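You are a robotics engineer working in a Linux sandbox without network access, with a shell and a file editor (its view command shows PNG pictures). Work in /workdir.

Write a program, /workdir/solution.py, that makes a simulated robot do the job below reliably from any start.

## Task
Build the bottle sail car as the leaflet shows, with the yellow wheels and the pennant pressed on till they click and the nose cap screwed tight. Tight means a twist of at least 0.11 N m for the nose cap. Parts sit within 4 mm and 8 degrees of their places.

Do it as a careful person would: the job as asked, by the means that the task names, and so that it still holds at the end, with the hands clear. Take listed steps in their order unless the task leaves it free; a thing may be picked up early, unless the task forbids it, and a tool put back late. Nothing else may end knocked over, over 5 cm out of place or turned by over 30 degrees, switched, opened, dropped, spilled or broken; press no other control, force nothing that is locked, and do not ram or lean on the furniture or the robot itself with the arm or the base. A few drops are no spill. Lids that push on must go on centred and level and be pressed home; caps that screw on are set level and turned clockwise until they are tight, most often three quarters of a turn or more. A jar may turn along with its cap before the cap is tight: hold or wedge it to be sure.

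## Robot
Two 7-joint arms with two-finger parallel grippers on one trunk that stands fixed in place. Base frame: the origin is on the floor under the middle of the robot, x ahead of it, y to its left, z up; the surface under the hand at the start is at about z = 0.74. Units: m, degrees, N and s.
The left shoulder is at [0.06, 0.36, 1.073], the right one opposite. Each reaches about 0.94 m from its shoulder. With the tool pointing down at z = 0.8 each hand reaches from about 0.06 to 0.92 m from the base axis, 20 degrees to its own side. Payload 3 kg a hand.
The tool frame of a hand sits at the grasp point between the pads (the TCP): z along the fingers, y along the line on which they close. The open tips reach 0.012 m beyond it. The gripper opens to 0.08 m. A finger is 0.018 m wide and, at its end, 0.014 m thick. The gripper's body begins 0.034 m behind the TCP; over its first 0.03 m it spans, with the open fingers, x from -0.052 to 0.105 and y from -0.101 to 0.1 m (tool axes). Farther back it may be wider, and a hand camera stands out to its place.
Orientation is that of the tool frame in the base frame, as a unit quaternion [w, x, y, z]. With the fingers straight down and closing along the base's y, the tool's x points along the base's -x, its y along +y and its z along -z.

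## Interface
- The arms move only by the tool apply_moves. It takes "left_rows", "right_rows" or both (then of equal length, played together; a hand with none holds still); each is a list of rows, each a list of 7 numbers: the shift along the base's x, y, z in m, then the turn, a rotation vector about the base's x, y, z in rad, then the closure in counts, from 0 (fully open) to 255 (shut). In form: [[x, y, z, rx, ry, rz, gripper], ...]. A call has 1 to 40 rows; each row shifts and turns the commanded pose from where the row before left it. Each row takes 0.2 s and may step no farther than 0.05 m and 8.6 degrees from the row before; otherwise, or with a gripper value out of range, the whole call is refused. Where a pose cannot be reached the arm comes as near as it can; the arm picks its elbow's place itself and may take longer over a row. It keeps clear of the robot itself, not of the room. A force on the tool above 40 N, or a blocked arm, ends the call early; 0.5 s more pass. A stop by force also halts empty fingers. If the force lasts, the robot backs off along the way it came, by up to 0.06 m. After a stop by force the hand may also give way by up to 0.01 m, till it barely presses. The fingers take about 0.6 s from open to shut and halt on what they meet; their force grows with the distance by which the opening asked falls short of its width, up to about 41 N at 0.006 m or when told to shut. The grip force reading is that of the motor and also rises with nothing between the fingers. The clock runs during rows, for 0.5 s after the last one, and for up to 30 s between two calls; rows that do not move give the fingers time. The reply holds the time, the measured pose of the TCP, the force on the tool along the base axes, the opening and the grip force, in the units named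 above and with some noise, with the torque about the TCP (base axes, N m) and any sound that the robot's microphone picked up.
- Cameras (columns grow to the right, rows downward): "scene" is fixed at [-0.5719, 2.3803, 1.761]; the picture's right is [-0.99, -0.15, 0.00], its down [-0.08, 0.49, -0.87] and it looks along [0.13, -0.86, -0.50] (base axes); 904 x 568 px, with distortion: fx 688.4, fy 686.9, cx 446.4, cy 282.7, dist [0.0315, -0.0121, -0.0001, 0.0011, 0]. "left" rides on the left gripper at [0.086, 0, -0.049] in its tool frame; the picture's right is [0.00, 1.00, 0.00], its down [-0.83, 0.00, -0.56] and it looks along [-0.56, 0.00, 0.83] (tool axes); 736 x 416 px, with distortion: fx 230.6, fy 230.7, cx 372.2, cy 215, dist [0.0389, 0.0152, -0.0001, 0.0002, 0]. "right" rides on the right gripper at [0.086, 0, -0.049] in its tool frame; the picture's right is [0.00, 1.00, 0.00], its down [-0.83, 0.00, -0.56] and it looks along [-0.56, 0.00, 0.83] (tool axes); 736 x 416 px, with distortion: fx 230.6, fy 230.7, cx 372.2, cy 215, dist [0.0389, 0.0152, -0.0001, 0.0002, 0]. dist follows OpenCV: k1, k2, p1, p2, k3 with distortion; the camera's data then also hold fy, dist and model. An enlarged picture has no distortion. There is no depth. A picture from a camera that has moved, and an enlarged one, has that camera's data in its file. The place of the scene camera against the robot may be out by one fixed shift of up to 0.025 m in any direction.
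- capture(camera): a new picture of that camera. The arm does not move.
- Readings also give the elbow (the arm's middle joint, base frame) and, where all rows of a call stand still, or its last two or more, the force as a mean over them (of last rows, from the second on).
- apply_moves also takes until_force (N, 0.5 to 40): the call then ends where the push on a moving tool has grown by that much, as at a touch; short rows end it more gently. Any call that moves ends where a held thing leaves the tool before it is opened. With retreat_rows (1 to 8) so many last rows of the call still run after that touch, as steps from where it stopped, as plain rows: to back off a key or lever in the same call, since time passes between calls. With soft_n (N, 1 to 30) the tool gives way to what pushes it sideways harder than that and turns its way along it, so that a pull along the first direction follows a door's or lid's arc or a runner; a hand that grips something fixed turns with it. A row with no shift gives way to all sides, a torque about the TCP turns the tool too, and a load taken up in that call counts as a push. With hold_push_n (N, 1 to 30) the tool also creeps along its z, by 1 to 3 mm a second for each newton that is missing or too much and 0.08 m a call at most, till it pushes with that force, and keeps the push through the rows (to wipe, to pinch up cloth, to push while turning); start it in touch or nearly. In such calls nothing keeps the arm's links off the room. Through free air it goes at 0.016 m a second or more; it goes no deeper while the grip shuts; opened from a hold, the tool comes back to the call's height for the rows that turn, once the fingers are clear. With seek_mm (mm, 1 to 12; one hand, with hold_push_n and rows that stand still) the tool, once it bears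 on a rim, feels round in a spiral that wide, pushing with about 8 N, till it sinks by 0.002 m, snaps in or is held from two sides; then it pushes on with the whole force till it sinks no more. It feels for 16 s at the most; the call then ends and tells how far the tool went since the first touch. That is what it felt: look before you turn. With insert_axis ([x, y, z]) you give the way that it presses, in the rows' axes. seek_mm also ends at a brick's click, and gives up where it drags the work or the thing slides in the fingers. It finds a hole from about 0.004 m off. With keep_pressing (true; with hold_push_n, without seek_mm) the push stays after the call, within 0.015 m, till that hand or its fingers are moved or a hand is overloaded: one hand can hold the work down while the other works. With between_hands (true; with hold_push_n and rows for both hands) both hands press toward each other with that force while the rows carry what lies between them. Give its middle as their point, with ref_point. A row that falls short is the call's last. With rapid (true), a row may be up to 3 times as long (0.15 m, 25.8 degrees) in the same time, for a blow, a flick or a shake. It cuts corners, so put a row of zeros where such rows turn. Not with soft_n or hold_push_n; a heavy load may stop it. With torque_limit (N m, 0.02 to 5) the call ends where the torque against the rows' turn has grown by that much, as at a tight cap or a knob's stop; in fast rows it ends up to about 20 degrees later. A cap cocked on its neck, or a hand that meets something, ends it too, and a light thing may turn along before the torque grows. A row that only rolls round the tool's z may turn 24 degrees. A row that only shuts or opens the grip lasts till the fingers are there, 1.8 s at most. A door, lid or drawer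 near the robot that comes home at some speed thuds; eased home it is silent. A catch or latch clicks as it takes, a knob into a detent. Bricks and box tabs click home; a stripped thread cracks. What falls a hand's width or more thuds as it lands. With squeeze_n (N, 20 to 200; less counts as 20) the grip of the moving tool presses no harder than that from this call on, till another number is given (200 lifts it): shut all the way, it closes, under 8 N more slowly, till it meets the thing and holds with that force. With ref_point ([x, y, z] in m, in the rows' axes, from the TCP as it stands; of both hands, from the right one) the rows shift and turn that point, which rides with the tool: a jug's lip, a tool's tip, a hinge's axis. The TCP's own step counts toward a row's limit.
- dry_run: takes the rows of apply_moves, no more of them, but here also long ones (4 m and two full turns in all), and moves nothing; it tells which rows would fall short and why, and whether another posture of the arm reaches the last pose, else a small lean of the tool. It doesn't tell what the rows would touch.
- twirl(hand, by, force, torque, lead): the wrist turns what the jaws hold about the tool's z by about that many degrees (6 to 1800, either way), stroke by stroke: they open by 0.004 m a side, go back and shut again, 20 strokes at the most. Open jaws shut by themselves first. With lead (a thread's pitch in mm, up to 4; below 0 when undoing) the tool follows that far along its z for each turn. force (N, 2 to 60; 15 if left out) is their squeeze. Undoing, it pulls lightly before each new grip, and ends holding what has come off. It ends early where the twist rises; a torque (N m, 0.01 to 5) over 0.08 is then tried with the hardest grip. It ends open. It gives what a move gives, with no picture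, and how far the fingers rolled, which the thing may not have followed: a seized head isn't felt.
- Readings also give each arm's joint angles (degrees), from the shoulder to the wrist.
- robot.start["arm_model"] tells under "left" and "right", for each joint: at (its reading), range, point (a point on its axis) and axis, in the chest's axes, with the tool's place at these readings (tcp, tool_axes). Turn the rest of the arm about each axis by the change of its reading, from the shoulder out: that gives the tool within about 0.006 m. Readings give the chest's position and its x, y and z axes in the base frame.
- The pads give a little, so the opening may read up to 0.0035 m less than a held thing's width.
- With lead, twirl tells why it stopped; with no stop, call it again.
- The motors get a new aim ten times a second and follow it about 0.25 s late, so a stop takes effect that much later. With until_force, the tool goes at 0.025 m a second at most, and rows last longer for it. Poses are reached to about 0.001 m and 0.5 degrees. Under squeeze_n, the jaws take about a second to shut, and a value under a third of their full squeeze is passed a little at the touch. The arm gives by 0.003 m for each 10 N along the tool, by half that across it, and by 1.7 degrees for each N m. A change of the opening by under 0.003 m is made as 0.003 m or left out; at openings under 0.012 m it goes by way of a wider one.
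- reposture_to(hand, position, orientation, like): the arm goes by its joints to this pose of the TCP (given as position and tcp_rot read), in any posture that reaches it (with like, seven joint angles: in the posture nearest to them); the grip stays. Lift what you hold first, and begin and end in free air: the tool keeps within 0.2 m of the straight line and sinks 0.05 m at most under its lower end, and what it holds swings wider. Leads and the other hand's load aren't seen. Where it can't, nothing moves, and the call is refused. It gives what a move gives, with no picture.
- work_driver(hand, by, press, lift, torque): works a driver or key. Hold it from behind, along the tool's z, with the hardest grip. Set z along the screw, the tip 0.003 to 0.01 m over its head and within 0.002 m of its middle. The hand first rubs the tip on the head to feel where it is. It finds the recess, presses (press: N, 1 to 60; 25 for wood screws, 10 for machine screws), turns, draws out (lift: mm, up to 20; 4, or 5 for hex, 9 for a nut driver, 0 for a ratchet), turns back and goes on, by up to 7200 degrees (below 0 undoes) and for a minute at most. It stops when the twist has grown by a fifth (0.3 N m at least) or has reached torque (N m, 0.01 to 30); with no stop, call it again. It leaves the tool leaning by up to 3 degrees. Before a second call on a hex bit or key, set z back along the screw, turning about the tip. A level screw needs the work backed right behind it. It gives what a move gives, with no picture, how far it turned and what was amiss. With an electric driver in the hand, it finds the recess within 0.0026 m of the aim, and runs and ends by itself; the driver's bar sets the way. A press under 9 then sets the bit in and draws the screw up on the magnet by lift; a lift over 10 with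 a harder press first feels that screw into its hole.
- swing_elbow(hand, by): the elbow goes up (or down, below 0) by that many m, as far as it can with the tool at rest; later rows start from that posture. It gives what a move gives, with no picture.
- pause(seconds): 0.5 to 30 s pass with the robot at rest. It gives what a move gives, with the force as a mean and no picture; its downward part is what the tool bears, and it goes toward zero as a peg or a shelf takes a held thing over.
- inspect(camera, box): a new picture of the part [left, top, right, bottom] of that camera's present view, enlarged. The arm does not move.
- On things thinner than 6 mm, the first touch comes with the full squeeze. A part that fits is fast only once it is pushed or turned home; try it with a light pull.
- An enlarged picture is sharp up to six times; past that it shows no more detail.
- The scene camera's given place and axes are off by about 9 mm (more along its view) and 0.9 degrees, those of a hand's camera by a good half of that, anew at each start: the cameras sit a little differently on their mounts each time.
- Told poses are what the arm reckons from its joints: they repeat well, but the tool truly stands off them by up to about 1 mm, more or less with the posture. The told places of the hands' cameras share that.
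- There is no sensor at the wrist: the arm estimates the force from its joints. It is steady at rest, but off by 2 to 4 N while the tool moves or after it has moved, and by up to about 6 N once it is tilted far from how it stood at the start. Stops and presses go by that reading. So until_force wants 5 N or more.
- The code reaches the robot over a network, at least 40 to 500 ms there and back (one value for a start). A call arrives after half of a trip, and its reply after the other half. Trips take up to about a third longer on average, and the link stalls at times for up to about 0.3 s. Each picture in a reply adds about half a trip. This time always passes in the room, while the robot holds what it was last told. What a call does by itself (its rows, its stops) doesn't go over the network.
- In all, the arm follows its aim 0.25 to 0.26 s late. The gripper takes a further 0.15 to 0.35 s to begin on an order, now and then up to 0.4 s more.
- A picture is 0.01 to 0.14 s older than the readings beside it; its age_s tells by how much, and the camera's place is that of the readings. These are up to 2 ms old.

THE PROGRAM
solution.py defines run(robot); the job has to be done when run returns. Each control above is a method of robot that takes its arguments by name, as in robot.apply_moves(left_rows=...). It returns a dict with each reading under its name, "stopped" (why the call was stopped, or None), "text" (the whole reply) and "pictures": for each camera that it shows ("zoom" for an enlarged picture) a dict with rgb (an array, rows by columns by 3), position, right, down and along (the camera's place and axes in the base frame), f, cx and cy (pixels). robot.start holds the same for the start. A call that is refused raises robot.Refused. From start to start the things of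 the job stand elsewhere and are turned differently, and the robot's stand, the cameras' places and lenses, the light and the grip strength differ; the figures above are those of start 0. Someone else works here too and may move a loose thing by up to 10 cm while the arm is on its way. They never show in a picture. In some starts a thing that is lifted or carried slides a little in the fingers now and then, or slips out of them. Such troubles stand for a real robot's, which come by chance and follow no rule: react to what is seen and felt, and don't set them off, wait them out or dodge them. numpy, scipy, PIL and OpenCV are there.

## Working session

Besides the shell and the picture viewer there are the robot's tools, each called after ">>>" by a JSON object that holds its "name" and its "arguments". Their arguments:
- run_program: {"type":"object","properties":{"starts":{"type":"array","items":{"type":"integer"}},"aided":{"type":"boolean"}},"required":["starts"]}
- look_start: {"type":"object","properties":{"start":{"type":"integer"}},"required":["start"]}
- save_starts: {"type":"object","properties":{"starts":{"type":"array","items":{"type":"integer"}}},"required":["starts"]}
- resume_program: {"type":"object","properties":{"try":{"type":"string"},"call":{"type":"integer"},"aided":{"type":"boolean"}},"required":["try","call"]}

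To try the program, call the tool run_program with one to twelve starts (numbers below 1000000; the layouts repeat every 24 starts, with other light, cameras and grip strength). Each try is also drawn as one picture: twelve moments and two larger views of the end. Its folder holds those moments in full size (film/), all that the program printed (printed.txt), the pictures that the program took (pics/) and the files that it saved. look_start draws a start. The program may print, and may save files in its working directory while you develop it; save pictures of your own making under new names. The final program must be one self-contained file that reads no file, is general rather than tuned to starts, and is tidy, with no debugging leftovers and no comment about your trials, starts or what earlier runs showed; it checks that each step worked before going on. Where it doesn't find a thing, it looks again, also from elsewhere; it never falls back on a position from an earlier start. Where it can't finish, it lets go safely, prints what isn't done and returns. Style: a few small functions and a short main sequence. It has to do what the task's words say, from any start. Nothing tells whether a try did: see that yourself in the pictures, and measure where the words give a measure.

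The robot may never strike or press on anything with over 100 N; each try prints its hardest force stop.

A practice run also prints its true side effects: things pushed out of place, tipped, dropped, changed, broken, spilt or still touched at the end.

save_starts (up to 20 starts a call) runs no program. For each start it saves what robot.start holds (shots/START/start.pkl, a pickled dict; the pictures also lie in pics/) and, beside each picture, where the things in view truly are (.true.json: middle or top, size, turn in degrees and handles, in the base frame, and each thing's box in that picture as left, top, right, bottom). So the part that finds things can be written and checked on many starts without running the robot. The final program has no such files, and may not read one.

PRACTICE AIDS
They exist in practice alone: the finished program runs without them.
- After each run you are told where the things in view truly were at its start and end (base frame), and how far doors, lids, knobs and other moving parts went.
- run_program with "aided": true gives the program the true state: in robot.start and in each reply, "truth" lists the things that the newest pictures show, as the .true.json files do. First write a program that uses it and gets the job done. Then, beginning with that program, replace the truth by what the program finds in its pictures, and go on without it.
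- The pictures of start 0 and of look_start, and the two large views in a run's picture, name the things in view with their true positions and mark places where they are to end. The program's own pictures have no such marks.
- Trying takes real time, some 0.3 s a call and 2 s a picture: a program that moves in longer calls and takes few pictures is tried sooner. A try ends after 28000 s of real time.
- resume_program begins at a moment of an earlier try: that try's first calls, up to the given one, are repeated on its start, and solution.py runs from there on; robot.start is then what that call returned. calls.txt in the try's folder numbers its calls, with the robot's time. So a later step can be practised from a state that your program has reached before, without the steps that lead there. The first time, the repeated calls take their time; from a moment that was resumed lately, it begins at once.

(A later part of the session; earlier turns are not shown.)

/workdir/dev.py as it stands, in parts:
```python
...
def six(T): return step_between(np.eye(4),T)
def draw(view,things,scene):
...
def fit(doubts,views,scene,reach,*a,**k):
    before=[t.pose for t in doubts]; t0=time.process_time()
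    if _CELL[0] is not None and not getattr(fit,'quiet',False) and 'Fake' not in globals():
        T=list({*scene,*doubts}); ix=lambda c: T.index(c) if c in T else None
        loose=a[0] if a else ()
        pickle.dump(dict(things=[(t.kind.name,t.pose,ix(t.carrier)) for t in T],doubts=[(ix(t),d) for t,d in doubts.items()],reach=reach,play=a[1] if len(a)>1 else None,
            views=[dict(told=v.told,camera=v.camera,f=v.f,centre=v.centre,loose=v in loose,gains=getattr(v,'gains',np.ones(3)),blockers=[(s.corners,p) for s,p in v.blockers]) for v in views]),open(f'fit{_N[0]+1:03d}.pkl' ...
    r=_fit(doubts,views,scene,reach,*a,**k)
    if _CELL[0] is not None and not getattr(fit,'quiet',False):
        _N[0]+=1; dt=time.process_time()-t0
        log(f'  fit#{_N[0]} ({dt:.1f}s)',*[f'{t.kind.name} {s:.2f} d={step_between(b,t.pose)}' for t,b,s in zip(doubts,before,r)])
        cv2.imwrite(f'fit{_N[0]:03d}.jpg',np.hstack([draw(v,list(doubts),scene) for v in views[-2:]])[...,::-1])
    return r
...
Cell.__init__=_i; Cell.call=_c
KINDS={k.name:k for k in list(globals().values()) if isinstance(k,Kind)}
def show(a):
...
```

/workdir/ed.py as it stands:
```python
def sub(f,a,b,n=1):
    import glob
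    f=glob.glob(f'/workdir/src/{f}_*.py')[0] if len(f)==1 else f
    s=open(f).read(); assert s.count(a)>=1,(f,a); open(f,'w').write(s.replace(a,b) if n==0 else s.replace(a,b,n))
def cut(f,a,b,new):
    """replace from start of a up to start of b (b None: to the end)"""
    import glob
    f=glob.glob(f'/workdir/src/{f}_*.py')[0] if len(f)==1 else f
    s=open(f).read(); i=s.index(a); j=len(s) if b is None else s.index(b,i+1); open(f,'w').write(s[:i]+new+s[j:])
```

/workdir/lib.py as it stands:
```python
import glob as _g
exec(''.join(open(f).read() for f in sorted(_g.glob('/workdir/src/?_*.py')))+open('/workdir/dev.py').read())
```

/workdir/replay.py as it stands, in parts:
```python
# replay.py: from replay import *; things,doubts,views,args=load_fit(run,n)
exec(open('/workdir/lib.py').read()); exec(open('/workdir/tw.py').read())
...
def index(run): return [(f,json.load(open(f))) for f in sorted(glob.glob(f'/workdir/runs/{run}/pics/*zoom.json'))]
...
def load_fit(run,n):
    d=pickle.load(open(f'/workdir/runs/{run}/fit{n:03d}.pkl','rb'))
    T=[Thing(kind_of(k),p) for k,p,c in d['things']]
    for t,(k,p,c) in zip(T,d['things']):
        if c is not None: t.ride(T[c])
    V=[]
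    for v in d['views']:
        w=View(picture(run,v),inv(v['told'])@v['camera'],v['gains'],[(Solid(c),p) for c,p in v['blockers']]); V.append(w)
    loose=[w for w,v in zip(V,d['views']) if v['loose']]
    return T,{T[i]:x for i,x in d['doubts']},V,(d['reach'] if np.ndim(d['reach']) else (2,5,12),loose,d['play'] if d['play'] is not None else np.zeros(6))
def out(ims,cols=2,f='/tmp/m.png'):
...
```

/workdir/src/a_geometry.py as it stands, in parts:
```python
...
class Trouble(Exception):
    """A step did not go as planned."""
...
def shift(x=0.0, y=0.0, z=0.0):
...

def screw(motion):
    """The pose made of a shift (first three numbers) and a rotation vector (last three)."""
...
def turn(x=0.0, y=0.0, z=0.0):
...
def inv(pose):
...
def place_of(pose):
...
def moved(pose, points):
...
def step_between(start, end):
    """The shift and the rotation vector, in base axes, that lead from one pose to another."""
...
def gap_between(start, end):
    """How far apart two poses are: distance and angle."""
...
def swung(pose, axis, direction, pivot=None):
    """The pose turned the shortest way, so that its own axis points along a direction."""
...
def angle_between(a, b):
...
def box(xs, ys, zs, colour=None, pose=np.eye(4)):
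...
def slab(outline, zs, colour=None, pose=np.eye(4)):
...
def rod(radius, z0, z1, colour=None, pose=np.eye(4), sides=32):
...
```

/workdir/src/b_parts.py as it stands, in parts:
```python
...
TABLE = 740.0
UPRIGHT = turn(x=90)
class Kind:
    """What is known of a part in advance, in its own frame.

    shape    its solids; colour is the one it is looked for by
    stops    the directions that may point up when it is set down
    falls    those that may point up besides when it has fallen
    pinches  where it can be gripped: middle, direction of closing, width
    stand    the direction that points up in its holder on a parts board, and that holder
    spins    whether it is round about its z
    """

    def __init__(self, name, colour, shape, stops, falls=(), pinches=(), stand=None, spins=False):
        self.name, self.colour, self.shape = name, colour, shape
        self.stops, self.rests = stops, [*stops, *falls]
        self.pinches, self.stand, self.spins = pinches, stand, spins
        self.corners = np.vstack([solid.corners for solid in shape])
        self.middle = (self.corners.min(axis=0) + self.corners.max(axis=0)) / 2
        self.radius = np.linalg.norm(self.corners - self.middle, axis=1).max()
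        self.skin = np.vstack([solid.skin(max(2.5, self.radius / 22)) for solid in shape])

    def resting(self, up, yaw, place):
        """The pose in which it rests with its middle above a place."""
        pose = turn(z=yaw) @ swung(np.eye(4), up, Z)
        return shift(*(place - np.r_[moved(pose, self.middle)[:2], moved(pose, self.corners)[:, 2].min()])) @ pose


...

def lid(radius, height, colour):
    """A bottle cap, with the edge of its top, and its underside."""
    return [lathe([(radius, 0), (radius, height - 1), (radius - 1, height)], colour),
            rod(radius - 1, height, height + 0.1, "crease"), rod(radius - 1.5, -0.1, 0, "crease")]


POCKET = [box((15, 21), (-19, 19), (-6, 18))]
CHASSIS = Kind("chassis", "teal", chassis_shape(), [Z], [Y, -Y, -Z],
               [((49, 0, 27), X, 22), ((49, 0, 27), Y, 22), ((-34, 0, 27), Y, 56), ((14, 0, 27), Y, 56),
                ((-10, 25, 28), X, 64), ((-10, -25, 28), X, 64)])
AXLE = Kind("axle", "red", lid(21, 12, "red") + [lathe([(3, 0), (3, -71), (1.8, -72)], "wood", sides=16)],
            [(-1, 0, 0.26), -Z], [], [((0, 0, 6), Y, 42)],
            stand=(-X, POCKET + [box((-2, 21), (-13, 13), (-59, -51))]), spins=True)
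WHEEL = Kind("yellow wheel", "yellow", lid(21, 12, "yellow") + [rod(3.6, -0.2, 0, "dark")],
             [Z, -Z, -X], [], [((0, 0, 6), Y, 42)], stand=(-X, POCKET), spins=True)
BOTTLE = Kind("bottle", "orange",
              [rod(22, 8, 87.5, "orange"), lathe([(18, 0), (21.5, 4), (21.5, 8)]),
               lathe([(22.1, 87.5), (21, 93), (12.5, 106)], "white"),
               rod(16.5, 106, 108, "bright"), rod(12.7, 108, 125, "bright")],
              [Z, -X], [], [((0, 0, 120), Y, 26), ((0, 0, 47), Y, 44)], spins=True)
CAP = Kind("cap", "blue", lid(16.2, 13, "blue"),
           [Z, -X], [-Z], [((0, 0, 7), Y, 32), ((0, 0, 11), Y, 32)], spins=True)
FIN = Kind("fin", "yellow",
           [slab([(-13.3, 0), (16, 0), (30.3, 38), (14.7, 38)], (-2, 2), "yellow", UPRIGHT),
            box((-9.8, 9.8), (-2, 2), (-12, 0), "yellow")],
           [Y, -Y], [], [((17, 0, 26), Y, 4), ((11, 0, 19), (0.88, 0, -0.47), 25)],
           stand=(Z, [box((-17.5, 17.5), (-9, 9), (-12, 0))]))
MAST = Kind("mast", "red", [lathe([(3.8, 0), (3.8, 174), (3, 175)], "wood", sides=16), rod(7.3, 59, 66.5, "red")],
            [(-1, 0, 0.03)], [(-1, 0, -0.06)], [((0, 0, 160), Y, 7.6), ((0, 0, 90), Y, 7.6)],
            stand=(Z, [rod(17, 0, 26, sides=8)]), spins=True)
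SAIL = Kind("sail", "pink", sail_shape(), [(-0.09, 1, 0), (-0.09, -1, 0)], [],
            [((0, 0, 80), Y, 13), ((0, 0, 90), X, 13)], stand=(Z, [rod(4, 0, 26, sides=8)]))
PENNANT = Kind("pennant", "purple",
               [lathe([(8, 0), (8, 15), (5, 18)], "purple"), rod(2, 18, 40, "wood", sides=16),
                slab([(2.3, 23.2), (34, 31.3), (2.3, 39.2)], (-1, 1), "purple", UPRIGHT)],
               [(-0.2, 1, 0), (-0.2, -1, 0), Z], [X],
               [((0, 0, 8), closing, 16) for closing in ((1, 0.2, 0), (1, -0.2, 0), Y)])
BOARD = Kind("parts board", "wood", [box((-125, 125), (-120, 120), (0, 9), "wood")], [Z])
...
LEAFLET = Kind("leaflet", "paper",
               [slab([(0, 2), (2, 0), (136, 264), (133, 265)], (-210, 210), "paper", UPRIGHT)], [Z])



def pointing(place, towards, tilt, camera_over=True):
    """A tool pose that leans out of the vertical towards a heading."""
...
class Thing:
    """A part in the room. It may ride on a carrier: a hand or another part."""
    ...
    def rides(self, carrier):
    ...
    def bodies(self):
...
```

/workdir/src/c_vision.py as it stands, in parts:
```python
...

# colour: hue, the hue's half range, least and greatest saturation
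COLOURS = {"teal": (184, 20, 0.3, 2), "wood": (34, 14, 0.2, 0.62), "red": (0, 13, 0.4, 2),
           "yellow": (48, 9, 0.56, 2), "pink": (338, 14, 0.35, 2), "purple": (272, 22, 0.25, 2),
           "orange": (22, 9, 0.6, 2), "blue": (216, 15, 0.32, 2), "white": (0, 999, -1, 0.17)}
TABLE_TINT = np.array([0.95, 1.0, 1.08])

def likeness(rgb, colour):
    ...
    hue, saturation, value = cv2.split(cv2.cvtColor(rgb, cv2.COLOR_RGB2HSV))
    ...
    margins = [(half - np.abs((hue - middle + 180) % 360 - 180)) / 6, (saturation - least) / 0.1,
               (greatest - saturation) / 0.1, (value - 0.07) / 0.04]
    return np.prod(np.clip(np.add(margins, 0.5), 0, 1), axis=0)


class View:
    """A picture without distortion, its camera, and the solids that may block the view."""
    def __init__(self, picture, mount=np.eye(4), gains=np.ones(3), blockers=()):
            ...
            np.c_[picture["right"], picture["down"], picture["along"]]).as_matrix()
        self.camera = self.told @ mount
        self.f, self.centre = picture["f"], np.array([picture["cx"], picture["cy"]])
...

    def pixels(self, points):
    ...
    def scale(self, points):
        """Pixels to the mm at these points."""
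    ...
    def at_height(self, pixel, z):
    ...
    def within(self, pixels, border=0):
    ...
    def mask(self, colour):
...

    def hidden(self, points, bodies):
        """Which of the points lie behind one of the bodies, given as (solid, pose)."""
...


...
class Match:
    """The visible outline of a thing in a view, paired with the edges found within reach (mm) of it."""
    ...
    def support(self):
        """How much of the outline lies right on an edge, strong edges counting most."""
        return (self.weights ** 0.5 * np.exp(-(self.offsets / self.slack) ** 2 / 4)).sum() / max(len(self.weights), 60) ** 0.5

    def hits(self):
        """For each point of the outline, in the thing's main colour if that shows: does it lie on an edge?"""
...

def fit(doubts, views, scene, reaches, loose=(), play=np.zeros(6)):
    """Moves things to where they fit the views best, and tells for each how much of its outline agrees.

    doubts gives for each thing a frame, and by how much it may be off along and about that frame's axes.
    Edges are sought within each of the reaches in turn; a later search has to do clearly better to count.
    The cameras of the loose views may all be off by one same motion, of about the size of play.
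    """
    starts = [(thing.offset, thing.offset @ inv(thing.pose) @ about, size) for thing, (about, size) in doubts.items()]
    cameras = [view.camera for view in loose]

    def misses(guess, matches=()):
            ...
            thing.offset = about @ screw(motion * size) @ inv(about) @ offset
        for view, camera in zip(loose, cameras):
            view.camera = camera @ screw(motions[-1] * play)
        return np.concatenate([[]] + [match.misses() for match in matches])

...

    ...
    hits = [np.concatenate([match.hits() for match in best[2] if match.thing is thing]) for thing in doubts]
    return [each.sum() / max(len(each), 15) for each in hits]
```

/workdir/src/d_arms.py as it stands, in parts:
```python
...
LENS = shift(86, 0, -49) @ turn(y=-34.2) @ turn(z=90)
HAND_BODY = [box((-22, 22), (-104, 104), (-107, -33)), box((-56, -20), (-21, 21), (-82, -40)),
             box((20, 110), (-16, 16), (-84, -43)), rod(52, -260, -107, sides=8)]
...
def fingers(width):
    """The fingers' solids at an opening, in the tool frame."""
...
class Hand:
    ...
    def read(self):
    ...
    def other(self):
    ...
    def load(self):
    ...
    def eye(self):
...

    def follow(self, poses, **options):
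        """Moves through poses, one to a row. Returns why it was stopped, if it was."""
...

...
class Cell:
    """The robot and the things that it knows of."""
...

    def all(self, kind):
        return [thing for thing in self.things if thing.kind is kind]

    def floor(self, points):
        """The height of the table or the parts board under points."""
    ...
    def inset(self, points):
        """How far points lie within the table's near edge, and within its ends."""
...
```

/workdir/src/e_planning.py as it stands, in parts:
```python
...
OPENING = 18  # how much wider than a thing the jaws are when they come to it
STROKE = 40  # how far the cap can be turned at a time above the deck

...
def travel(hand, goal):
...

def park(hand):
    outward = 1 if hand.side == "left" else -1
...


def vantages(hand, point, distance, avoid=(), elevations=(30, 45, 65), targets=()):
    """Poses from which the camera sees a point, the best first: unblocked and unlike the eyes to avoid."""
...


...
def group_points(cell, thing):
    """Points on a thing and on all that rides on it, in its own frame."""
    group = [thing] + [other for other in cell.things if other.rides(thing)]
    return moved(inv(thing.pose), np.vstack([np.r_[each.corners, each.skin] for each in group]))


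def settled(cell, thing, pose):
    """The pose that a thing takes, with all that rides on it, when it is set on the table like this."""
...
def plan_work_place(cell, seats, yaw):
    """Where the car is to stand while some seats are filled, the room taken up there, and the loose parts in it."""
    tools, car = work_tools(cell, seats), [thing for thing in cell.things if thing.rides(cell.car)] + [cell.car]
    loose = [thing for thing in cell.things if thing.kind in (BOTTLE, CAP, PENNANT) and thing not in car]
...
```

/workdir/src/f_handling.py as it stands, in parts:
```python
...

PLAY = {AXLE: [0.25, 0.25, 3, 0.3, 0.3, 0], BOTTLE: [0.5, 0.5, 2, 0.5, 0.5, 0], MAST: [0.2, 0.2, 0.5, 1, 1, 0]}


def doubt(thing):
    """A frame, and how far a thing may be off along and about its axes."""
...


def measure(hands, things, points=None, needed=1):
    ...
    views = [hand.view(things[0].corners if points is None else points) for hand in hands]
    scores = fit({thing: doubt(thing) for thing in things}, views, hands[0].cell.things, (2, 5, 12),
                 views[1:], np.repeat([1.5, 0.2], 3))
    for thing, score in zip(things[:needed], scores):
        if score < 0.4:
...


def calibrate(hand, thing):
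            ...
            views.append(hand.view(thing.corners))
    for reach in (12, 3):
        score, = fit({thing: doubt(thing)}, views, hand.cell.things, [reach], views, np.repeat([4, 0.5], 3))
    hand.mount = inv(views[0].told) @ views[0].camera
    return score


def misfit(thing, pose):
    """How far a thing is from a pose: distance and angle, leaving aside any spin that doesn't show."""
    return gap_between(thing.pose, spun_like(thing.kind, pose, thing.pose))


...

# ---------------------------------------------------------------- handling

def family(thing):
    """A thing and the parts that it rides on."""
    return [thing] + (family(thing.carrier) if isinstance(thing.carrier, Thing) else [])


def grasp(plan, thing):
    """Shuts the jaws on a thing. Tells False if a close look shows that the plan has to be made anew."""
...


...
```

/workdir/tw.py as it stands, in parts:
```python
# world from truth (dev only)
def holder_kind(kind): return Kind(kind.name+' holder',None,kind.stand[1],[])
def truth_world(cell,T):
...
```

View /workdir/runs/016_start1/film.png

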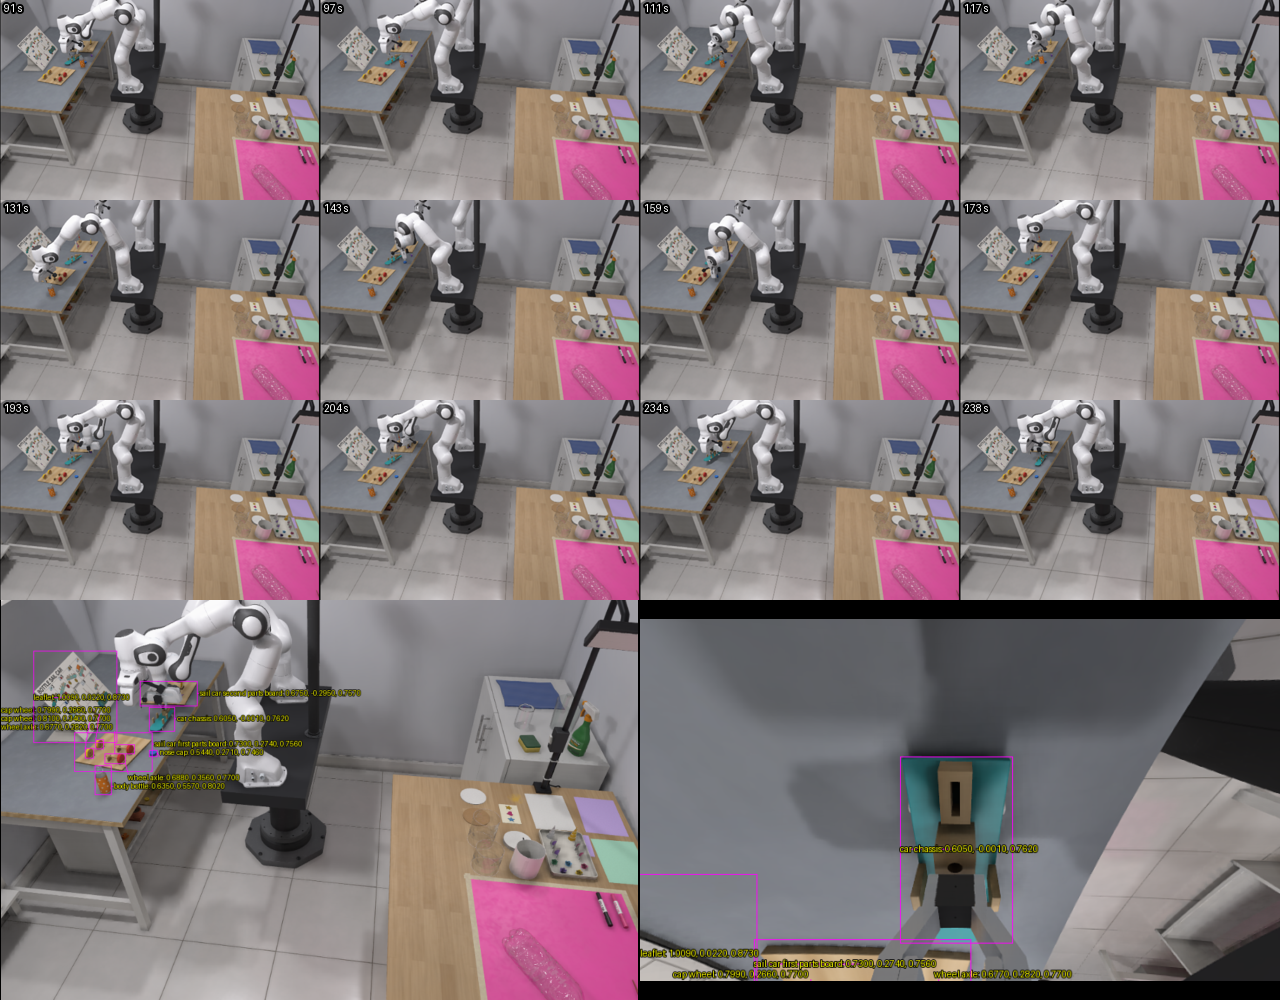

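```bash
cd /workdir
cat > sv.py <<'EOF'
from replay import *
def undist(p):
    K=np.array([[p['f'],0,p['cx']],[0,p.get('fy',p['f']),p['cy']],[0,0,1]]); K2=K.copy(); K2[1,1]=p['f']
    q=dict(p); q['rgb']=cv2.undistort(p['rgb'],K,np.array(p['dist']),None,K2); return q
def pose_of(r,side):
    T=shift(*1000*np.array(r[side+'_position'])); T[:3,:3]=Rotation.from_quat(np.roll(r[side+'_tcp_rot'],-1)).as_matrix(); return T
def blockers(L,R,side):
    return [(s,h) for h in (L,R) for s in fingers(80)]+[(s,R if side=='left' else L) for s in HAND_BODY]
def survey_pics(n):
    S=pickle.load(open(f'/workdir/runs/011_start{n}/survey.pkl','rb')); return [(p,blockers(l,r,side)) for side,l,r,p in S[0]]
def shot_pics(n):
    r=pickle.load(open(f'/workdir/shots/{n}/start.pkl','rb')); L,R=pose_of(r,'left'),pose_of(r,'right')
    return [(undist(r['pictures'][s]),blockers(L,R,s)) for s in ('left','right')]
EOF
cat > t5.py <<'EOF'
from sv import *
ims=[]
xs,ys=np.arange(1250,300,-2.5),np.arange(1000,-900,-2.5)
G=np.stack(np.broadcast_arrays(xs[:,None],ys[None],740.),-1)
for n in range(6):
    for p,b in survey_pics(n)[:2]:
        v=View(p); ims.append((cv2.remap(v.rgb,v.pixels(G).astype(np.float32),None,cv2.INTER_LINEAR)*255).astype(np.uint8)[::,::])
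out(ims[:8])
EOF
python t5.py
```

```text
(no output)
```

View /tmp/m.png

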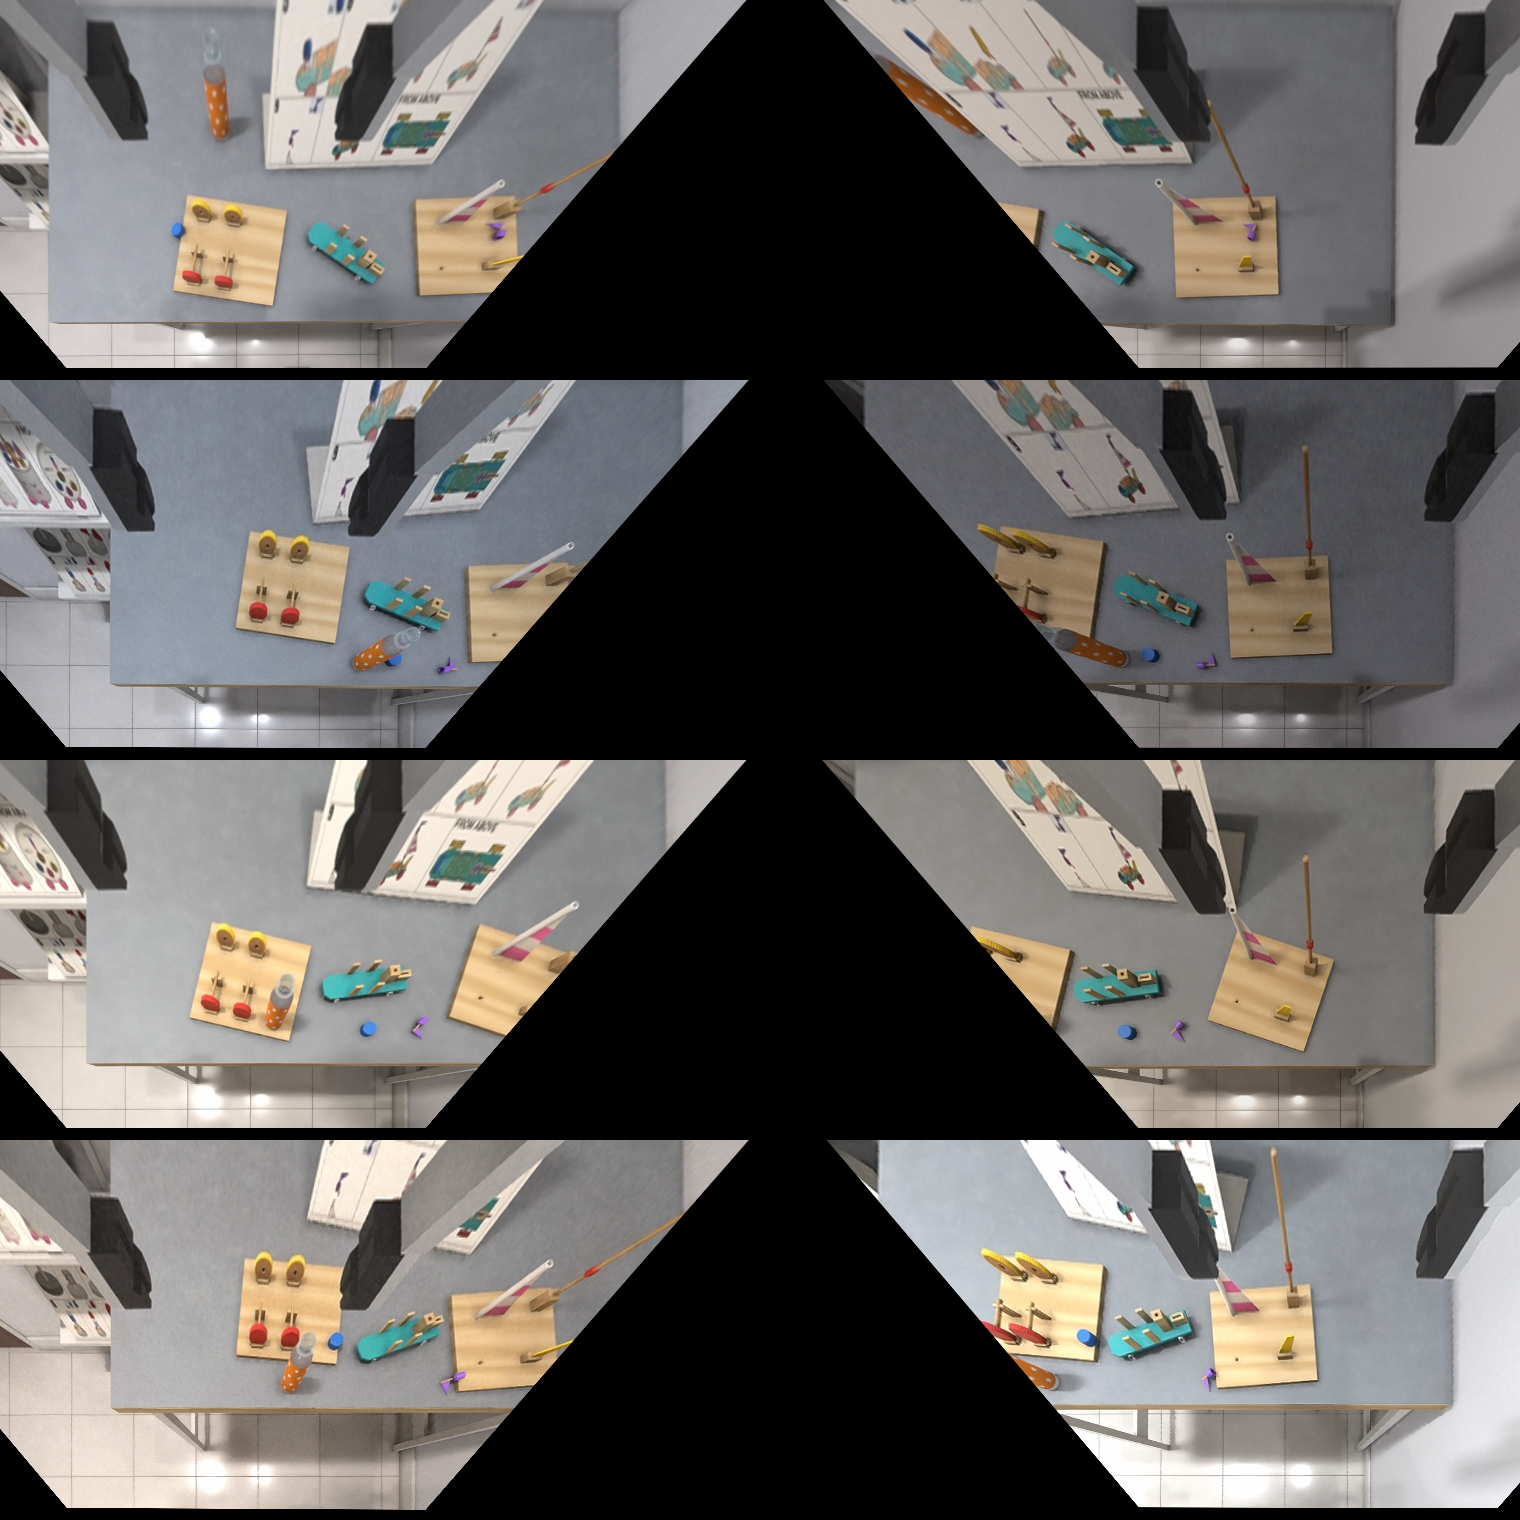

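```bash
cd /workdir && git init -q 2>/dev/null; printf 'runs\nshots\nstart0\n*.pyc\n' > .gitignore; git add -A >/dev/null 2>&1; git commit -qm "before finder" 2>&1 | tail -1; mv src/g_assembly.py src/h_assembly.py; mv src/f_handling.py src/g_handling.py
cat > src/f_finding.py <<'EOF'


# ---------------------------------------------------------------- finding

KIT = [BOARD, BOARD, CHASSIS, BOTTLE, SAIL, AXLE, AXLE, WHEEL, WHEEL, MAST, FIN, CAP, PENNANT]
RESTING, LEANING = np.array([8, 8, 1, 0.7, 0.7, 10]), np.array([8, 8, 5, 10, 10, 10])


def lattice(*ranges):
    return np.stack(np.meshgrid(*ranges, indexing="ij"), axis=-1)


def balance(hand):
    """Sets a camera's gains so that the table's top has its own tint and a middling brightness."""
    view = hand.view()
    rgb = view.sample(view.rgb, lattice(range(600, 1000, 8), hand.eye[1] + np.arange(-300, 300, 8), [TABLE]))
    rgb = rgb[np.ptp(rgb, axis=-1) < 0.3 * rgb.max(axis=-1)]
    hand.gains = hand.gains * TABLE_TINT / np.median(rgb, axis=0)


def find_table(cell, views):
    """Finds the table's near edge and its ends by the strip of wood along that edge."""
    ys, best = np.arange(-1100, 1100, 10.0), 0
    for yaw in np.arange(-8, 8.1, 0.5):
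        grid = moved(turn(z=yaw), lattice(np.arange(380, 720, 2.0), ys, [TABLE - 6])[:, :, 0])
        rgb = np.array([view.sample(view.rgb, grid) for view in views])
        warmth = (rgb[..., 0] - rgb[..., 2]) / (rgb.sum(axis=-1) + 0.05)
        strip = (warmth - np.maximum(np.roll(warmth, 7, axis=1), np.roll(warmth, -7, axis=1))).max(axis=0)
        strip = np.max([np.roll(strip, k, axis=0) for k in range(-2, 3)], axis=0).clip(0, 0.05)
        row = strip.sum(axis=1).argmax()
        if strip[row].sum() > best:
            best, run = strip[row].sum(), np.cumsum(strip[row] - 0.012)
            last = (run - np.minimum.accumulate(run)).argmax()
            first = run[:last + 1].argmin()
            cell.table = turn(z=yaw) @ shift(380 + 2 * row, (ys[first] + ys[last]) / 2)
            cell.table_half = (ys[last] - ys[first]) / 2


def find_leaflet(views):
    """The leaflet: a slanting sheet that is brighter than the table round it."""
    sheet = np.array([(z / 2, y, z) for z in (8, 40, 80) for y in range(-200, 201, 25)])
    around = np.array([(-10, y, 0) for y in range(-200, 201, 25)]
                      + [(z / 2, y, z) for z in range(10, 90, 10) for y in (-222, 222)])
    best = 0, None
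    for yaw in range(-40, 41, 3):
        places = lattice(range(650, 1250, 8), range(-400, 400, 10), [TABLE]).reshape(-1, 1, 3)
        scores = sum(sign * view.sample(view.mask("paper"), places + moved(turn(z=yaw), points)).mean(axis=1)
                     for view in views for sign, points in ((1, sheet), (-1, around)))
        if scores.max() > best[0]:
            best = scores.max(), shift(*places[scores.argmax(), 0]) @ turn(z=yaw)
    return [Thing(LEAFLET, best[1])] if best[0] > 0.4 else []


def evidence(cell, view, colour, shrink):
    """How pixels speak for (up to 0.5) or against a colour; 0 where hands or known things account for them."""
    known = [body for thing in cell.things for body in thing.bodies() if body[0].colour in (colour, "paper")]
    covered = cv2.dilate(view.paint(view.blockers + known, shrink), np.ones((3, 3)))
    return (cv2.resize(view.mask(colour), covered.shape[::-1], interpolation=cv2.INTER_AREA) - 0.5) * (1 - covered)


def patches(cell, views, colour):
    """The places on the table where a colour shows, the largest first, each with the hand that saw it."""
    found = []
    for hand, view in zip(cell.hands, views):
        shown = (evidence(cell, view, colour, 1) > 0).astype(np.uint8)
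        _, _, stats, middles = cv2.connectedComponentsWithStats(shown)
        for pixels, middle in zip(stats[1:, cv2.CC_STAT_AREA], middles[1:]):
            place = view.at_height(middle, TABLE + 25)
            if pixels > 3 and min(cell.inset(place)) > -20 and place[0] < 1100:
                found.append((pixels / view.scale(place) ** 0.5, hand, place))
    return [each[1:] for each in sorted(found, key=lambda each: -each[0])]


def guesses(cell, thing, view, place):
    """Poses in which a thing would account for the colour seen round a place, with how well they do."""
    kind, shrink, found = thing.kind, 4, []
    on_board = kind is not BOARD and (cell.floor(place + 60 * np.r_[np.eye(3), -np.eye(3)]) > TABLE).any()
    seen = evidence(cell, view, kind.colour, shrink)
    pad = int(min(0.4 * kind.radius + 8, 45) * view.scale(place) / shrink) + 1
    seen, spot = np.pad(seen, pad), view.pixels(place)
    for up in kind.rests + [kind.stand[0]] * bool(kind.stand and on_board):
        resting = settled(cell, thing, shift(*place) @ swung(np.eye(4), up, Z) @ shift(*-kind.spot))
        for yaw in range(0, 1 if kind.spins and abs(up[2]) == 1 else 180 if kind is BOARD else 360, 15):
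            thing.pose = turn(z=yaw) @ shift(*-place * (1, 1, 0)) @ resting
            middle = moved(thing.pose, kind.spot)
            thing.pose = shift(*view.at_height(spot, middle[2]) - middle) @ thing.pose
            shape = view.paint([body for each in group(cell, thing) for body in each.bodies()], shrink, kind.colour)
            _, score, _, corner = cv2.minMaxLoc(cv2.matchTemplate(seen, shape, cv2.TM_CCORR))
            aim = spot + shrink * (np.array(corner) - pad)
            pose = shift(*view.at_height(aim, middle[2]) - moved(thing.pose, kind.spot)) @ thing.pose
            rise = 0 if kind is BOARD else settled(cell, thing, pose)[2, 3] - pose[2, 3]
            found.append((score, shift(*view.at_height(aim, middle[2] + rise) - view.at_height(aim, middle[2])) @ pose))
    return sorted(found, key=lambda each: -each[0])


def recognise(cell, thing, hand, place):
    """Takes a close look at a place. If the thing is there, gives it its pose and tells so."""
    views = [hand.view(place, 1.4 * thing.kind.radius + 10)]
    found = guesses(cell, thing, views[0], place)
    if found[0][0] <= 0:
        return False
    tried = []
    for score, thing.pose in [each for each in found[:20] if each[0] > 0.6 * found[0][0]]:
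        support = Match(views[0], thing, 3, thing.bodies()).support()
        tried.append((support * score ** 0.5, thing.pose))
    tried.sort(key=lambda each: -each[0])
    thing.pose = tried[0][1]
    if hand.other.sees(thing.middle):
        views.append(hand.other.view(thing.corners, 20))
    best = 0, 0, None
    for (_, thing.pose), (size, favour) in itertools.product(tried[:3], ((RESTING, 1), (LEANING, 0.92))):
        support, scores = fit({thing: (shift(*thing.middle), size)}, views, cell.things, (3, 10), views[1:], cell.play)
        best = max(best, (support * favour, scores[0], thing.pose), key=lambda each: each[0])
    thing.pose = best[2]
    return best[1] > 0.5


def find(cell, thing, views):
    """Looks for a thing in both hands' pictures of the table. Tells whether it was found."""
    kind = thing.kind
    if not any(recognise(cell, thing, hand, place) for hand, place in patches(cell, views, kind.colour)[:4]):
        return False
    cell.things.append(thing)
    if kind.holder and cell.floor(thing.middle) > TABLE and angle_between(thing.pose[2, :3], kind.stand[0]) < 5:
        cell.things.append(Thing(kind.holder, kind.resting(kind.stand[0], yaw_of(thing), thing.middle)))
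    return True
EOF
echo
```

```text
bash: line 99: git: command not found
```

```bash
cd /workdir && rm -f .gitignore && mv src/h_assembly.py src/i_assembly.py && mv src/g_handling.py src/h_handling.py && mv src/f_finding.py src/g_finding.py && python - <<'EOF'
from ed import *
s=open('src/h_handling.py').read()
i=s.index('\n\n# ---------------------------------------------------------------- handling')
open('src/f_measuring.py','w').write(s[:i].rstrip('\n')+'\n'); open('src/h_handling.py','w').write(s[i:])
cut('h','def family','def grasp','')
sub('f','def doubt(thing):','''def family(thing):
    """A thing and the parts that it rides on."""
    return [thing] + (family(thing.carrier) if isinstance(thing.carrier, Thing) else [])


def doubt(thing):''')
sub('f','PLAY = {','RESTING, LEANING = np.array([8, 8, 1, 0.7, 0.7, 10]), np.array([8, 8, 5, 10, 10, 10])\nPLAY = {')
sub('f','np.array([8, 8, 1, 0.7, 0.7, 10])\n    if isi','RESTING\n    if isi')
sub('f','''    scores = fit({thing: doubt(thing) for thing in things}, views, hands[0].cell.things, (2, 5, 12),
                 views[1:], np.repeat([1.5, 0.2], 3))
''','''    _, scores = fit({thing: doubt(thing) for thing in things}, views, hands[0].cell.things, (2, 5, 12), views[1:])
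''')
cut('f','    for reach in (12, 3):','def misfit','''    for reach in (12, 3):
        _, (score,) = fit({thing: doubt(thing)}, views, hand.cell.things, [reach], views, (4, 0.5))
        for view in views:
            view.mounted = view.camera
    if len(views) < 4 or score < 0.6:
        raise Trouble(f"the {hand.side} camera could not be calibrated")
    hand.mount = inv(views[0].told) @ views[0].camera


''')
# vision
sub('c','''# colour: hue, the hue's half range, least and greatest saturation
COLOURS = {"teal": (184, 20, 0.3, 2), "wood": (34, 14, 0.2, 0.62),''','''# colour: hue, the hue's half range, least and greatest saturation
COLOURS = {"teal": (184, 20, 0.3, 2), "wood": (36, 17, 0.2, 0.62), "paper": (0, 999, -1, 0.17),''')
sub('c','TABLE_TINT = np.array([0.95, 1.0, 1.08])','TABLE_TINT = np.array([0.475, 0.5, 0.54])')
sub('c','(value - 0.07) / 0.04]','(value - 0.62) / 0.1 if colour == "paper" else (value - 0.07) / 0.04]')
sub('c','self.camera = self.told @ mount','self.camera = self.mounted = self.told @ mount')
sub('c','''    def hidden(self, points, bodies):''','''    def sample(self, image, points):
        return cv2.remap(image, self.pixels(points).astype(np.float32), None, cv2.INTER_LINEAR)

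    def paint(self, bodies, shrink, colour=None):
        """A shrunk picture that is 1 where the bodies would show, or where they would show a colour."""
        canvas = np.zeros(np.array(self.rgb.shape[:2]) // shrink, np.float32)
        shapes = [(moved(pose, solid.corners), solid.colour) for solid, pose in bodies if solid.colour != "crease"]
        for corners, own in sorted(shapes, key=lambda s: -np.linalg.norm(s[0].mean(axis=0) - place_of(self.camera))):
            hull = cv2.convexHull((16 * ((self.pixels(corners) + 0.5) / shrink - 0.5)).astype(np.int32))
            cv2.fillConvexPoly(canvas, hull, float(colour in (None, own)), shift=4)
        return canvas

    def hidden(self, points, bodies):''')
sub('c','''        return (self.weights ** 0.5 * np.exp(-(self.offsets / self.slack) ** 2 / 4)).sum() / max(len(self.weights), 60) ** 0.5
''','''        near = np.exp(-(self.offsets / self.slack) ** 2 / 4)
        return (self.strengths ** 0.5 * near).sum() / max(len(near), 60)
''')
sub('c','''def fit(doubts, views, scene, reaches, loose=(), play=np.zeros(6)):
    """Moves things to where they fit the views best, and tells for each how much of its outline agrees.
''','''def fit(doubts, views, scene, reaches, loose=(), play=(2, 0.25)):
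    """Moves things to where they fit the views best. Tells the support, and for each thing its share of hits.
''')
sub('c','of about the size of play.','of about play (mm, degrees).')
sub('c','    cameras = [view.camera for view in loose]\n','')
sub('c','''        for view, camera in zip(loose, cameras):
            view.camera = camera @ screw(motions[-1] * play)''','''        for view in loose:
            view.camera = view.mounted @ screw(motions[-1] * np.repeat(play, 3))''')
sub('c','    return [each.sum() / max(len(each), 15) for each in hits]','    return best[0], [each.sum() / max(len(each), 15) for each in hits]')
# parts
sub('b','''def lid(radius, height, colour):''','''def lid(radius, height, colour, filling="crease"):''')
sub('b','-0.1, 0, "crease")]','-0.1, 0, filling)]')
sub('b','lid(21, 12, "red")','lid(21, 12, "red", "wood")'); sub('b','lid(21, 12, "yellow")','lid(21, 12, "yellow", "wood")')
sub('b',"stand    the direction that points up in its holder on a parts board, and that holder","stand    the direction that points up in its holder on a parts board\n    holder   the solids of that holder")
sub('b','pinches=(), stand=None, spins=False):','pinches=(), stand=None, holder=None, spins=False):')
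sub('b','''        self.corners = np.vstack([solid.corners for solid in shape])
''','''        self.holder = holder and Kind(name + " holder", None, holder, [])
        self.corners = np.vstack([solid.corners for solid in shape])
        self.spot = np.vstack([solid.corners for solid in shape if solid.colour == colour]).mean(axis=0)
''')
sub('b','stand=(-X, POCKET + [box((-2, 21), (-13, 13), (-59, -51))]), spins=True)','stand=-X, holder=POCKET + [box((-2, 21), (-13, 13), (-59, -51))], spins=True)')
sub('b','stand=(-X, POCKET), spins','stand=-X, holder=POCKET, spins')
sub('b','stand=(Z, [box((-17.5, 17.5), (-9, 9), (-12, 0))]))','stand=Z, holder=[box((-17.5, 17.5), (-9, 9), (-12, 0)), box((-126, -112), (-10, 6), (-12, -3))])')
sub('b','stand=(Z, [rod(17, 0, 26, sides=8)]), spins','stand=Z, holder=[rod(17, 0, 26, sides=8)], spins')
sub('b','stand=(Z, [rod(4, 0, 26, sides=8)]))','stand=Z, holder=[rod(4, 0, 26, sides=8)])')
sub('b','[slab([(0, 2), (2, 0), (136, 264), (133, 265)], (-210, 210), "paper", UPRIGHT)], [Z])\n\n','[slab([(-10, 0), (10, 0), (146, 272), (126, 272)], (-222, 222), "paper", UPRIGHT)], [Z])\n')
sub('tw.py',"def holder_kind(kind): return Kind(kind.name+' holder',None,kind.stand[1],[])","def holder_kind(kind): return kind.holder")
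sub('dev.py',"KINDS={k.name:k for k in list(globals().values()) if isinstance(k,Kind)}","KINDS={k.name:k for k in list(globals().values()) if isinstance(k,Kind)}; KINDS.update({k.holder.name:k.holder for k in KINDS.values() if k.holder})")
sub('dev.py',"zip(doubts,before,r)","zip(doubts,before,r[1])")
sub('replay.py',"d['play'] if d['play'] is not None else np.zeros(6))","(2,.25) if d['play'] is None or len(d['play'])>2 else d['play'])")
# arms
sub('d','''    def follow(self, poses''','''    def sees(self, point):
        x, y, z = moved(inv(self.pose @ LENS), point)
        return abs(x) < 1.45 * z and abs(y) < 0.82 * z

    def follow(self, poses''')
sub('d','''    def all(self, kind):''','''    def group(self, thing):
        """A thing and all that rides on it."""
        return [thing] + [other for other in self.things if other.rides(thing)]

    def all(self, kind):''')
sub('e','''    group = [thing] + [other for other in cell.things if other.rides(thing)]
    return moved(inv(thing.pose), np.vstack([np.r_[each.corners, each.skin] for each in group]))''','''    return moved(inv(thing.pose), np.vstack([np.r_[each.corners, each.skin] for each in cell.group(thing)]))''')
sub('e','[thing for thing in cell.things if thing.rides(cell.car)] + [cell.car]','cell.group(cell.car)')
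cut('e','def park(hand):','def vantages','''def park(hand, lookout=LOOKOUTS[0]):
    """Takes a hand out of the way, to where its camera overlooks the table."""
    x, y, z, towards = lookout
    outward = 1 if hand.side == "left" else -1
    goal = pointing((x, y * outward, z), towards * outward, 10, camera_over=False)
    if gap_between(hand.pose, goal)[0] > 5:
        travel(hand, goal)


''')
sub('e','STROKE = 40 ','LOOKOUTS = [(440, 380, 1080, 0), (480, 170, 1090, 0), (620, 440, 1090, -50), (760, 400, 1120, -90)]\nSTROKE = 40 ')
cut('g','RESTING, LEANING','\n\ndef lattice','')
cut('g','def evidence',None,'''def evidence(cell, view, colour, shrink):
    """How pixels speak for (up to 0.5) or against a colour; 0 where hands or known things account for them."""
    known = [body for thing in cell.things for body in thing.bodies() if body[0].colour in (colour, "paper")]
    covered = cv2.dilate(view.paint(view.blockers + known, shrink), np.ones((3, 3)), iterations=1 + (shrink == 1))
    return (cv2.resize(view.mask(colour), covered.shape[::-1], interpolation=cv2.INTER_AREA) - 0.5) * (1 - covered)


def patches(cell, views, colour):
    """The places on the table where a colour shows, the largest first, each with the hand that saw it."""
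    found = []
    for hand, view in zip(cell.hands, views):
        shown = (evidence(cell, view, colour, 1) > 0).astype(np.uint8)
        _, _, stats, middles = cv2.connectedComponentsWithStats(shown)
        for size, middle in zip(stats[1:, cv2.CC_STAT_AREA], middles[1:]):
            place = view.at_height(middle, TABLE + 25)
            if size > 3 and min(cell.inset(place)) > -20 and place[0] < 1100:
                found.append((size, hand, place))
    return [each[1:] for each in sorted(found, key=lambda each: -each[0])]


def guesses(cell, thing, view, place):
    """Poses in which a thing would account for the colour seen round a place, each after how well it does."""
    kind, shrink, found = thing.kind, 4, []
    pad = int(min(0.4 * kind.radius + 8, 45) * view.scale(place) / shrink) + 1
    seen, pixel = np.pad(evidence(cell, view, kind.colour, shrink), pad), view.pixels(place)
    by_board = (cell.floor(place + 70 * np.r_[np.eye(3), -np.eye(3)]) > TABLE).any()

    def stood(rest, yaw, pixel):
        height = moved(rest, kind.spot)[2] - cell.floor(moved(rest, kind.middle))
        spot = view.at_height(pixel, cell.floor(view.at_height(pixel, TABLE + 4 + height)) + height)
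        return shift(*spot) @ turn(z=yaw) @ shift(*-moved(rest, kind.spot)) @ rest

    for up in kind.rests + [kind.stand] * bool(kind.holder and by_board):
        rest = settled(cell, thing, swung(np.eye(4), up, Z))
        for yaw in range(0, 1 if kind.spins and abs(up[2]) == 1 else 180 if kind is BOARD else 360, 15):
            thing.pose = stood(rest, yaw, pixel)
            shape = view.paint([body for each in cell.group(thing) for body in each.bodies()], shrink, kind.colour)
            _, score, _, corner = cv2.minMaxLoc(cv2.matchTemplate(seen, shape, cv2.TM_CCORR))
            found.append((score, stood(rest, yaw, pixel + shrink * (np.array(corner) - pad))))
    return sorted(found, key=lambda each: -each[0])


def recognise(cell, thing, hand, place):
    """Takes a close look at a place. If the thing is there, gives it its pose and tells so."""
    views = [hand.view(place, 1.4 * thing.kind.radius + 10)]
    found, likely, fitted = guesses(cell, thing, views[0], place), [], []
    for score, thing.pose in [each for each in found[:30] if each[0] > max(1, 0.6 * found[0][0])]:
        likely.append((Match(views[0], thing, 3, thing.bodies()).support() * score ** 0.5, thing.pose))
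    if not likely:
        return False
    likely.sort(key=lambda each: -each[0])
    thing.pose = likely[0][1]
    if hand.other.sees(thing.middle):
        views.append(hand.other.view(thing.corners, 20))
    for (_, thing.pose), (size, favour) in itertools.product(likely[:3], ((RESTING, 1), (LEANING, 0.92))):
        support, (score,) = fit({thing: (shift(*thing.middle), size)}, views, cell.things, (3, 10), views[1:])
        fitted.append((support * favour, score, thing.pose))
    _, score, thing.pose = max(fitted, key=lambda each: each[0])
    return score > 0.5


def find(cell, thing, views):
    """Looks for a thing in both hands' pictures of the table, and takes note of it and of its holder."""
    kind = thing.kind
    if any(recognise(cell, thing, hand, place) for hand, place in patches(cell, views, kind.colour)[:4]):
        cell.things.append(thing)
        if kind.holder and cell.floor(thing.middle) > TABLE and angle_between(thing.pose[2, :3], kind.stand) < 8:
            cell.things.append(Thing(kind.holder, swung(thing.pose, kind.stand, Z)))
''')
EOF
cat > t6.py <<'EOF'
# offline finder test on overview pictures with emulated zoom
from sv import *
import sys,truths
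fit.quiet=True
class FH:
    def __init__(s,p,b): s.p,s.b,s.gains=p,b,np.ones(3); s.v=View(p); s.eye=place_of(s.v.camera); s.n=0
    def sees(s,pt): return s.v.within(s.v.pixels(pt),20)
    def view(s,points=None,margin=12):
        p=dict(s.p); s.n+=1
        if points is not None:
            pts=np.atleast_2d(points); px=s.v.pixels(np.vstack([pts+margin*s.v.camera[:3,i]*k for i in (0,1) for k in(1,-1)])).clip(0,(736,416))
            size=np.array([736,416]); z=1/max(1/6,*np.ptp(px,axis=0)/size); mid=((px.min(0)+px.max(0))/2).clip(size/2/z,size-size/2/z); o=mid-size/2/z
            p['rgb']=cv2.warpAffine(p['rgb'],np.array([[z,0,-z*o[0]],[0,z,-z*o[1]]]),(736,416),flags=cv2.INTER_CUBIC); p['f']*=z; p['cx']=(p['cx']-o[0])*z; p['cy']=(p['cy']-o[1])*z
        return View(p,np.eye(4),s.gains,s.b)
def mkcell(pics):
    c=Cell.__new__(Cell); c.things=[]; c.built={}; c.hands=[FH(*x) for x in pics[:2]]; c.hands[0].other,c.hands[1].other=c.hands[::-1]
    for h in c.hands: balance(h)
    return c
if __name__=='__main__':
  ims=[]
  for n in map(int,sys.argv[2:]):
    c=mkcell((survey_pics if sys.argv[1]=='s' else shot_pics)(n)); V=[h.view() for h in c.hands]; t0=time.time()
    find_table(c,V); c.things+=find_leaflet(V)
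    w=mkcell.__class__ and Cell.__new__(Cell); truth_world(w,truths.load(n))
    print(n,'table',six(c.table)[[0,1,5]],c.table_half,'leaflet',[step_between([t for t in w.things if t.kind is LEAFLET][0].pose,l.pose)[[0,1,5]] for l in c.things],'%.1fs'%(time.time()-t0))
    if '-' not in sys.argv[1]:
        for k in KIT: find(c,Thing(k,np.eye(4)),V)
        s=''
        for t in w.things:
            if t.kind.colour and t.kind is not LEAFLET:
                m=sorted(c.all(t.kind),key=lambda u:np.linalg.norm(u.middle-t.middle))
                d,a=(np.linalg.norm(m[0].middle-t.middle),misfit(m[0],t.pose)[1]) if m else (999,999)
                if t.kind is BOARD: a=abs((a+45)%90-45)
                if d>14 or a>8: s+=f' {t.kind.name}({d:.0f},{a:.0f})'
        print('   ',s,'%.1fs'%(time.time()-t0),sum(h.n for h in c.hands))
    ims+=[draw(v,[t for t in c.things if t.kind.colour],[]) for v in V]
  out(ims)
EOF
python t6.py s 0 1 2 3 4 5
```

```text
Traceback (most recent call last):
  File "/workdir/t6.py", line 22, in <module>
    c=mkcell((survey_pics if sys.argv[1]=='s' else shot_pics)(n)); V=[h.view() for h in c.hands]; t0=time.time()
  File "/workdir/t6.py", line 17, in mkcell
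    for h in c.hands: balance(h)
                      ~~~~~~~^^^
  File "<string>", line 1100, in balance
  File "<string>", line 364, in sample
cv2.error: OpenCV(4.12.0) /io/opencv/modules/imgproc/src/imgwarp.cpp:1821: error: (-215:Assertion failed) ((map1.type() == CV_32FC2 || map1.type() == CV_16SC2) && map2.empty()) || (map1.type() == CV_32FC1 && map2.type() == CV_32FC1) in function 'remap'
```

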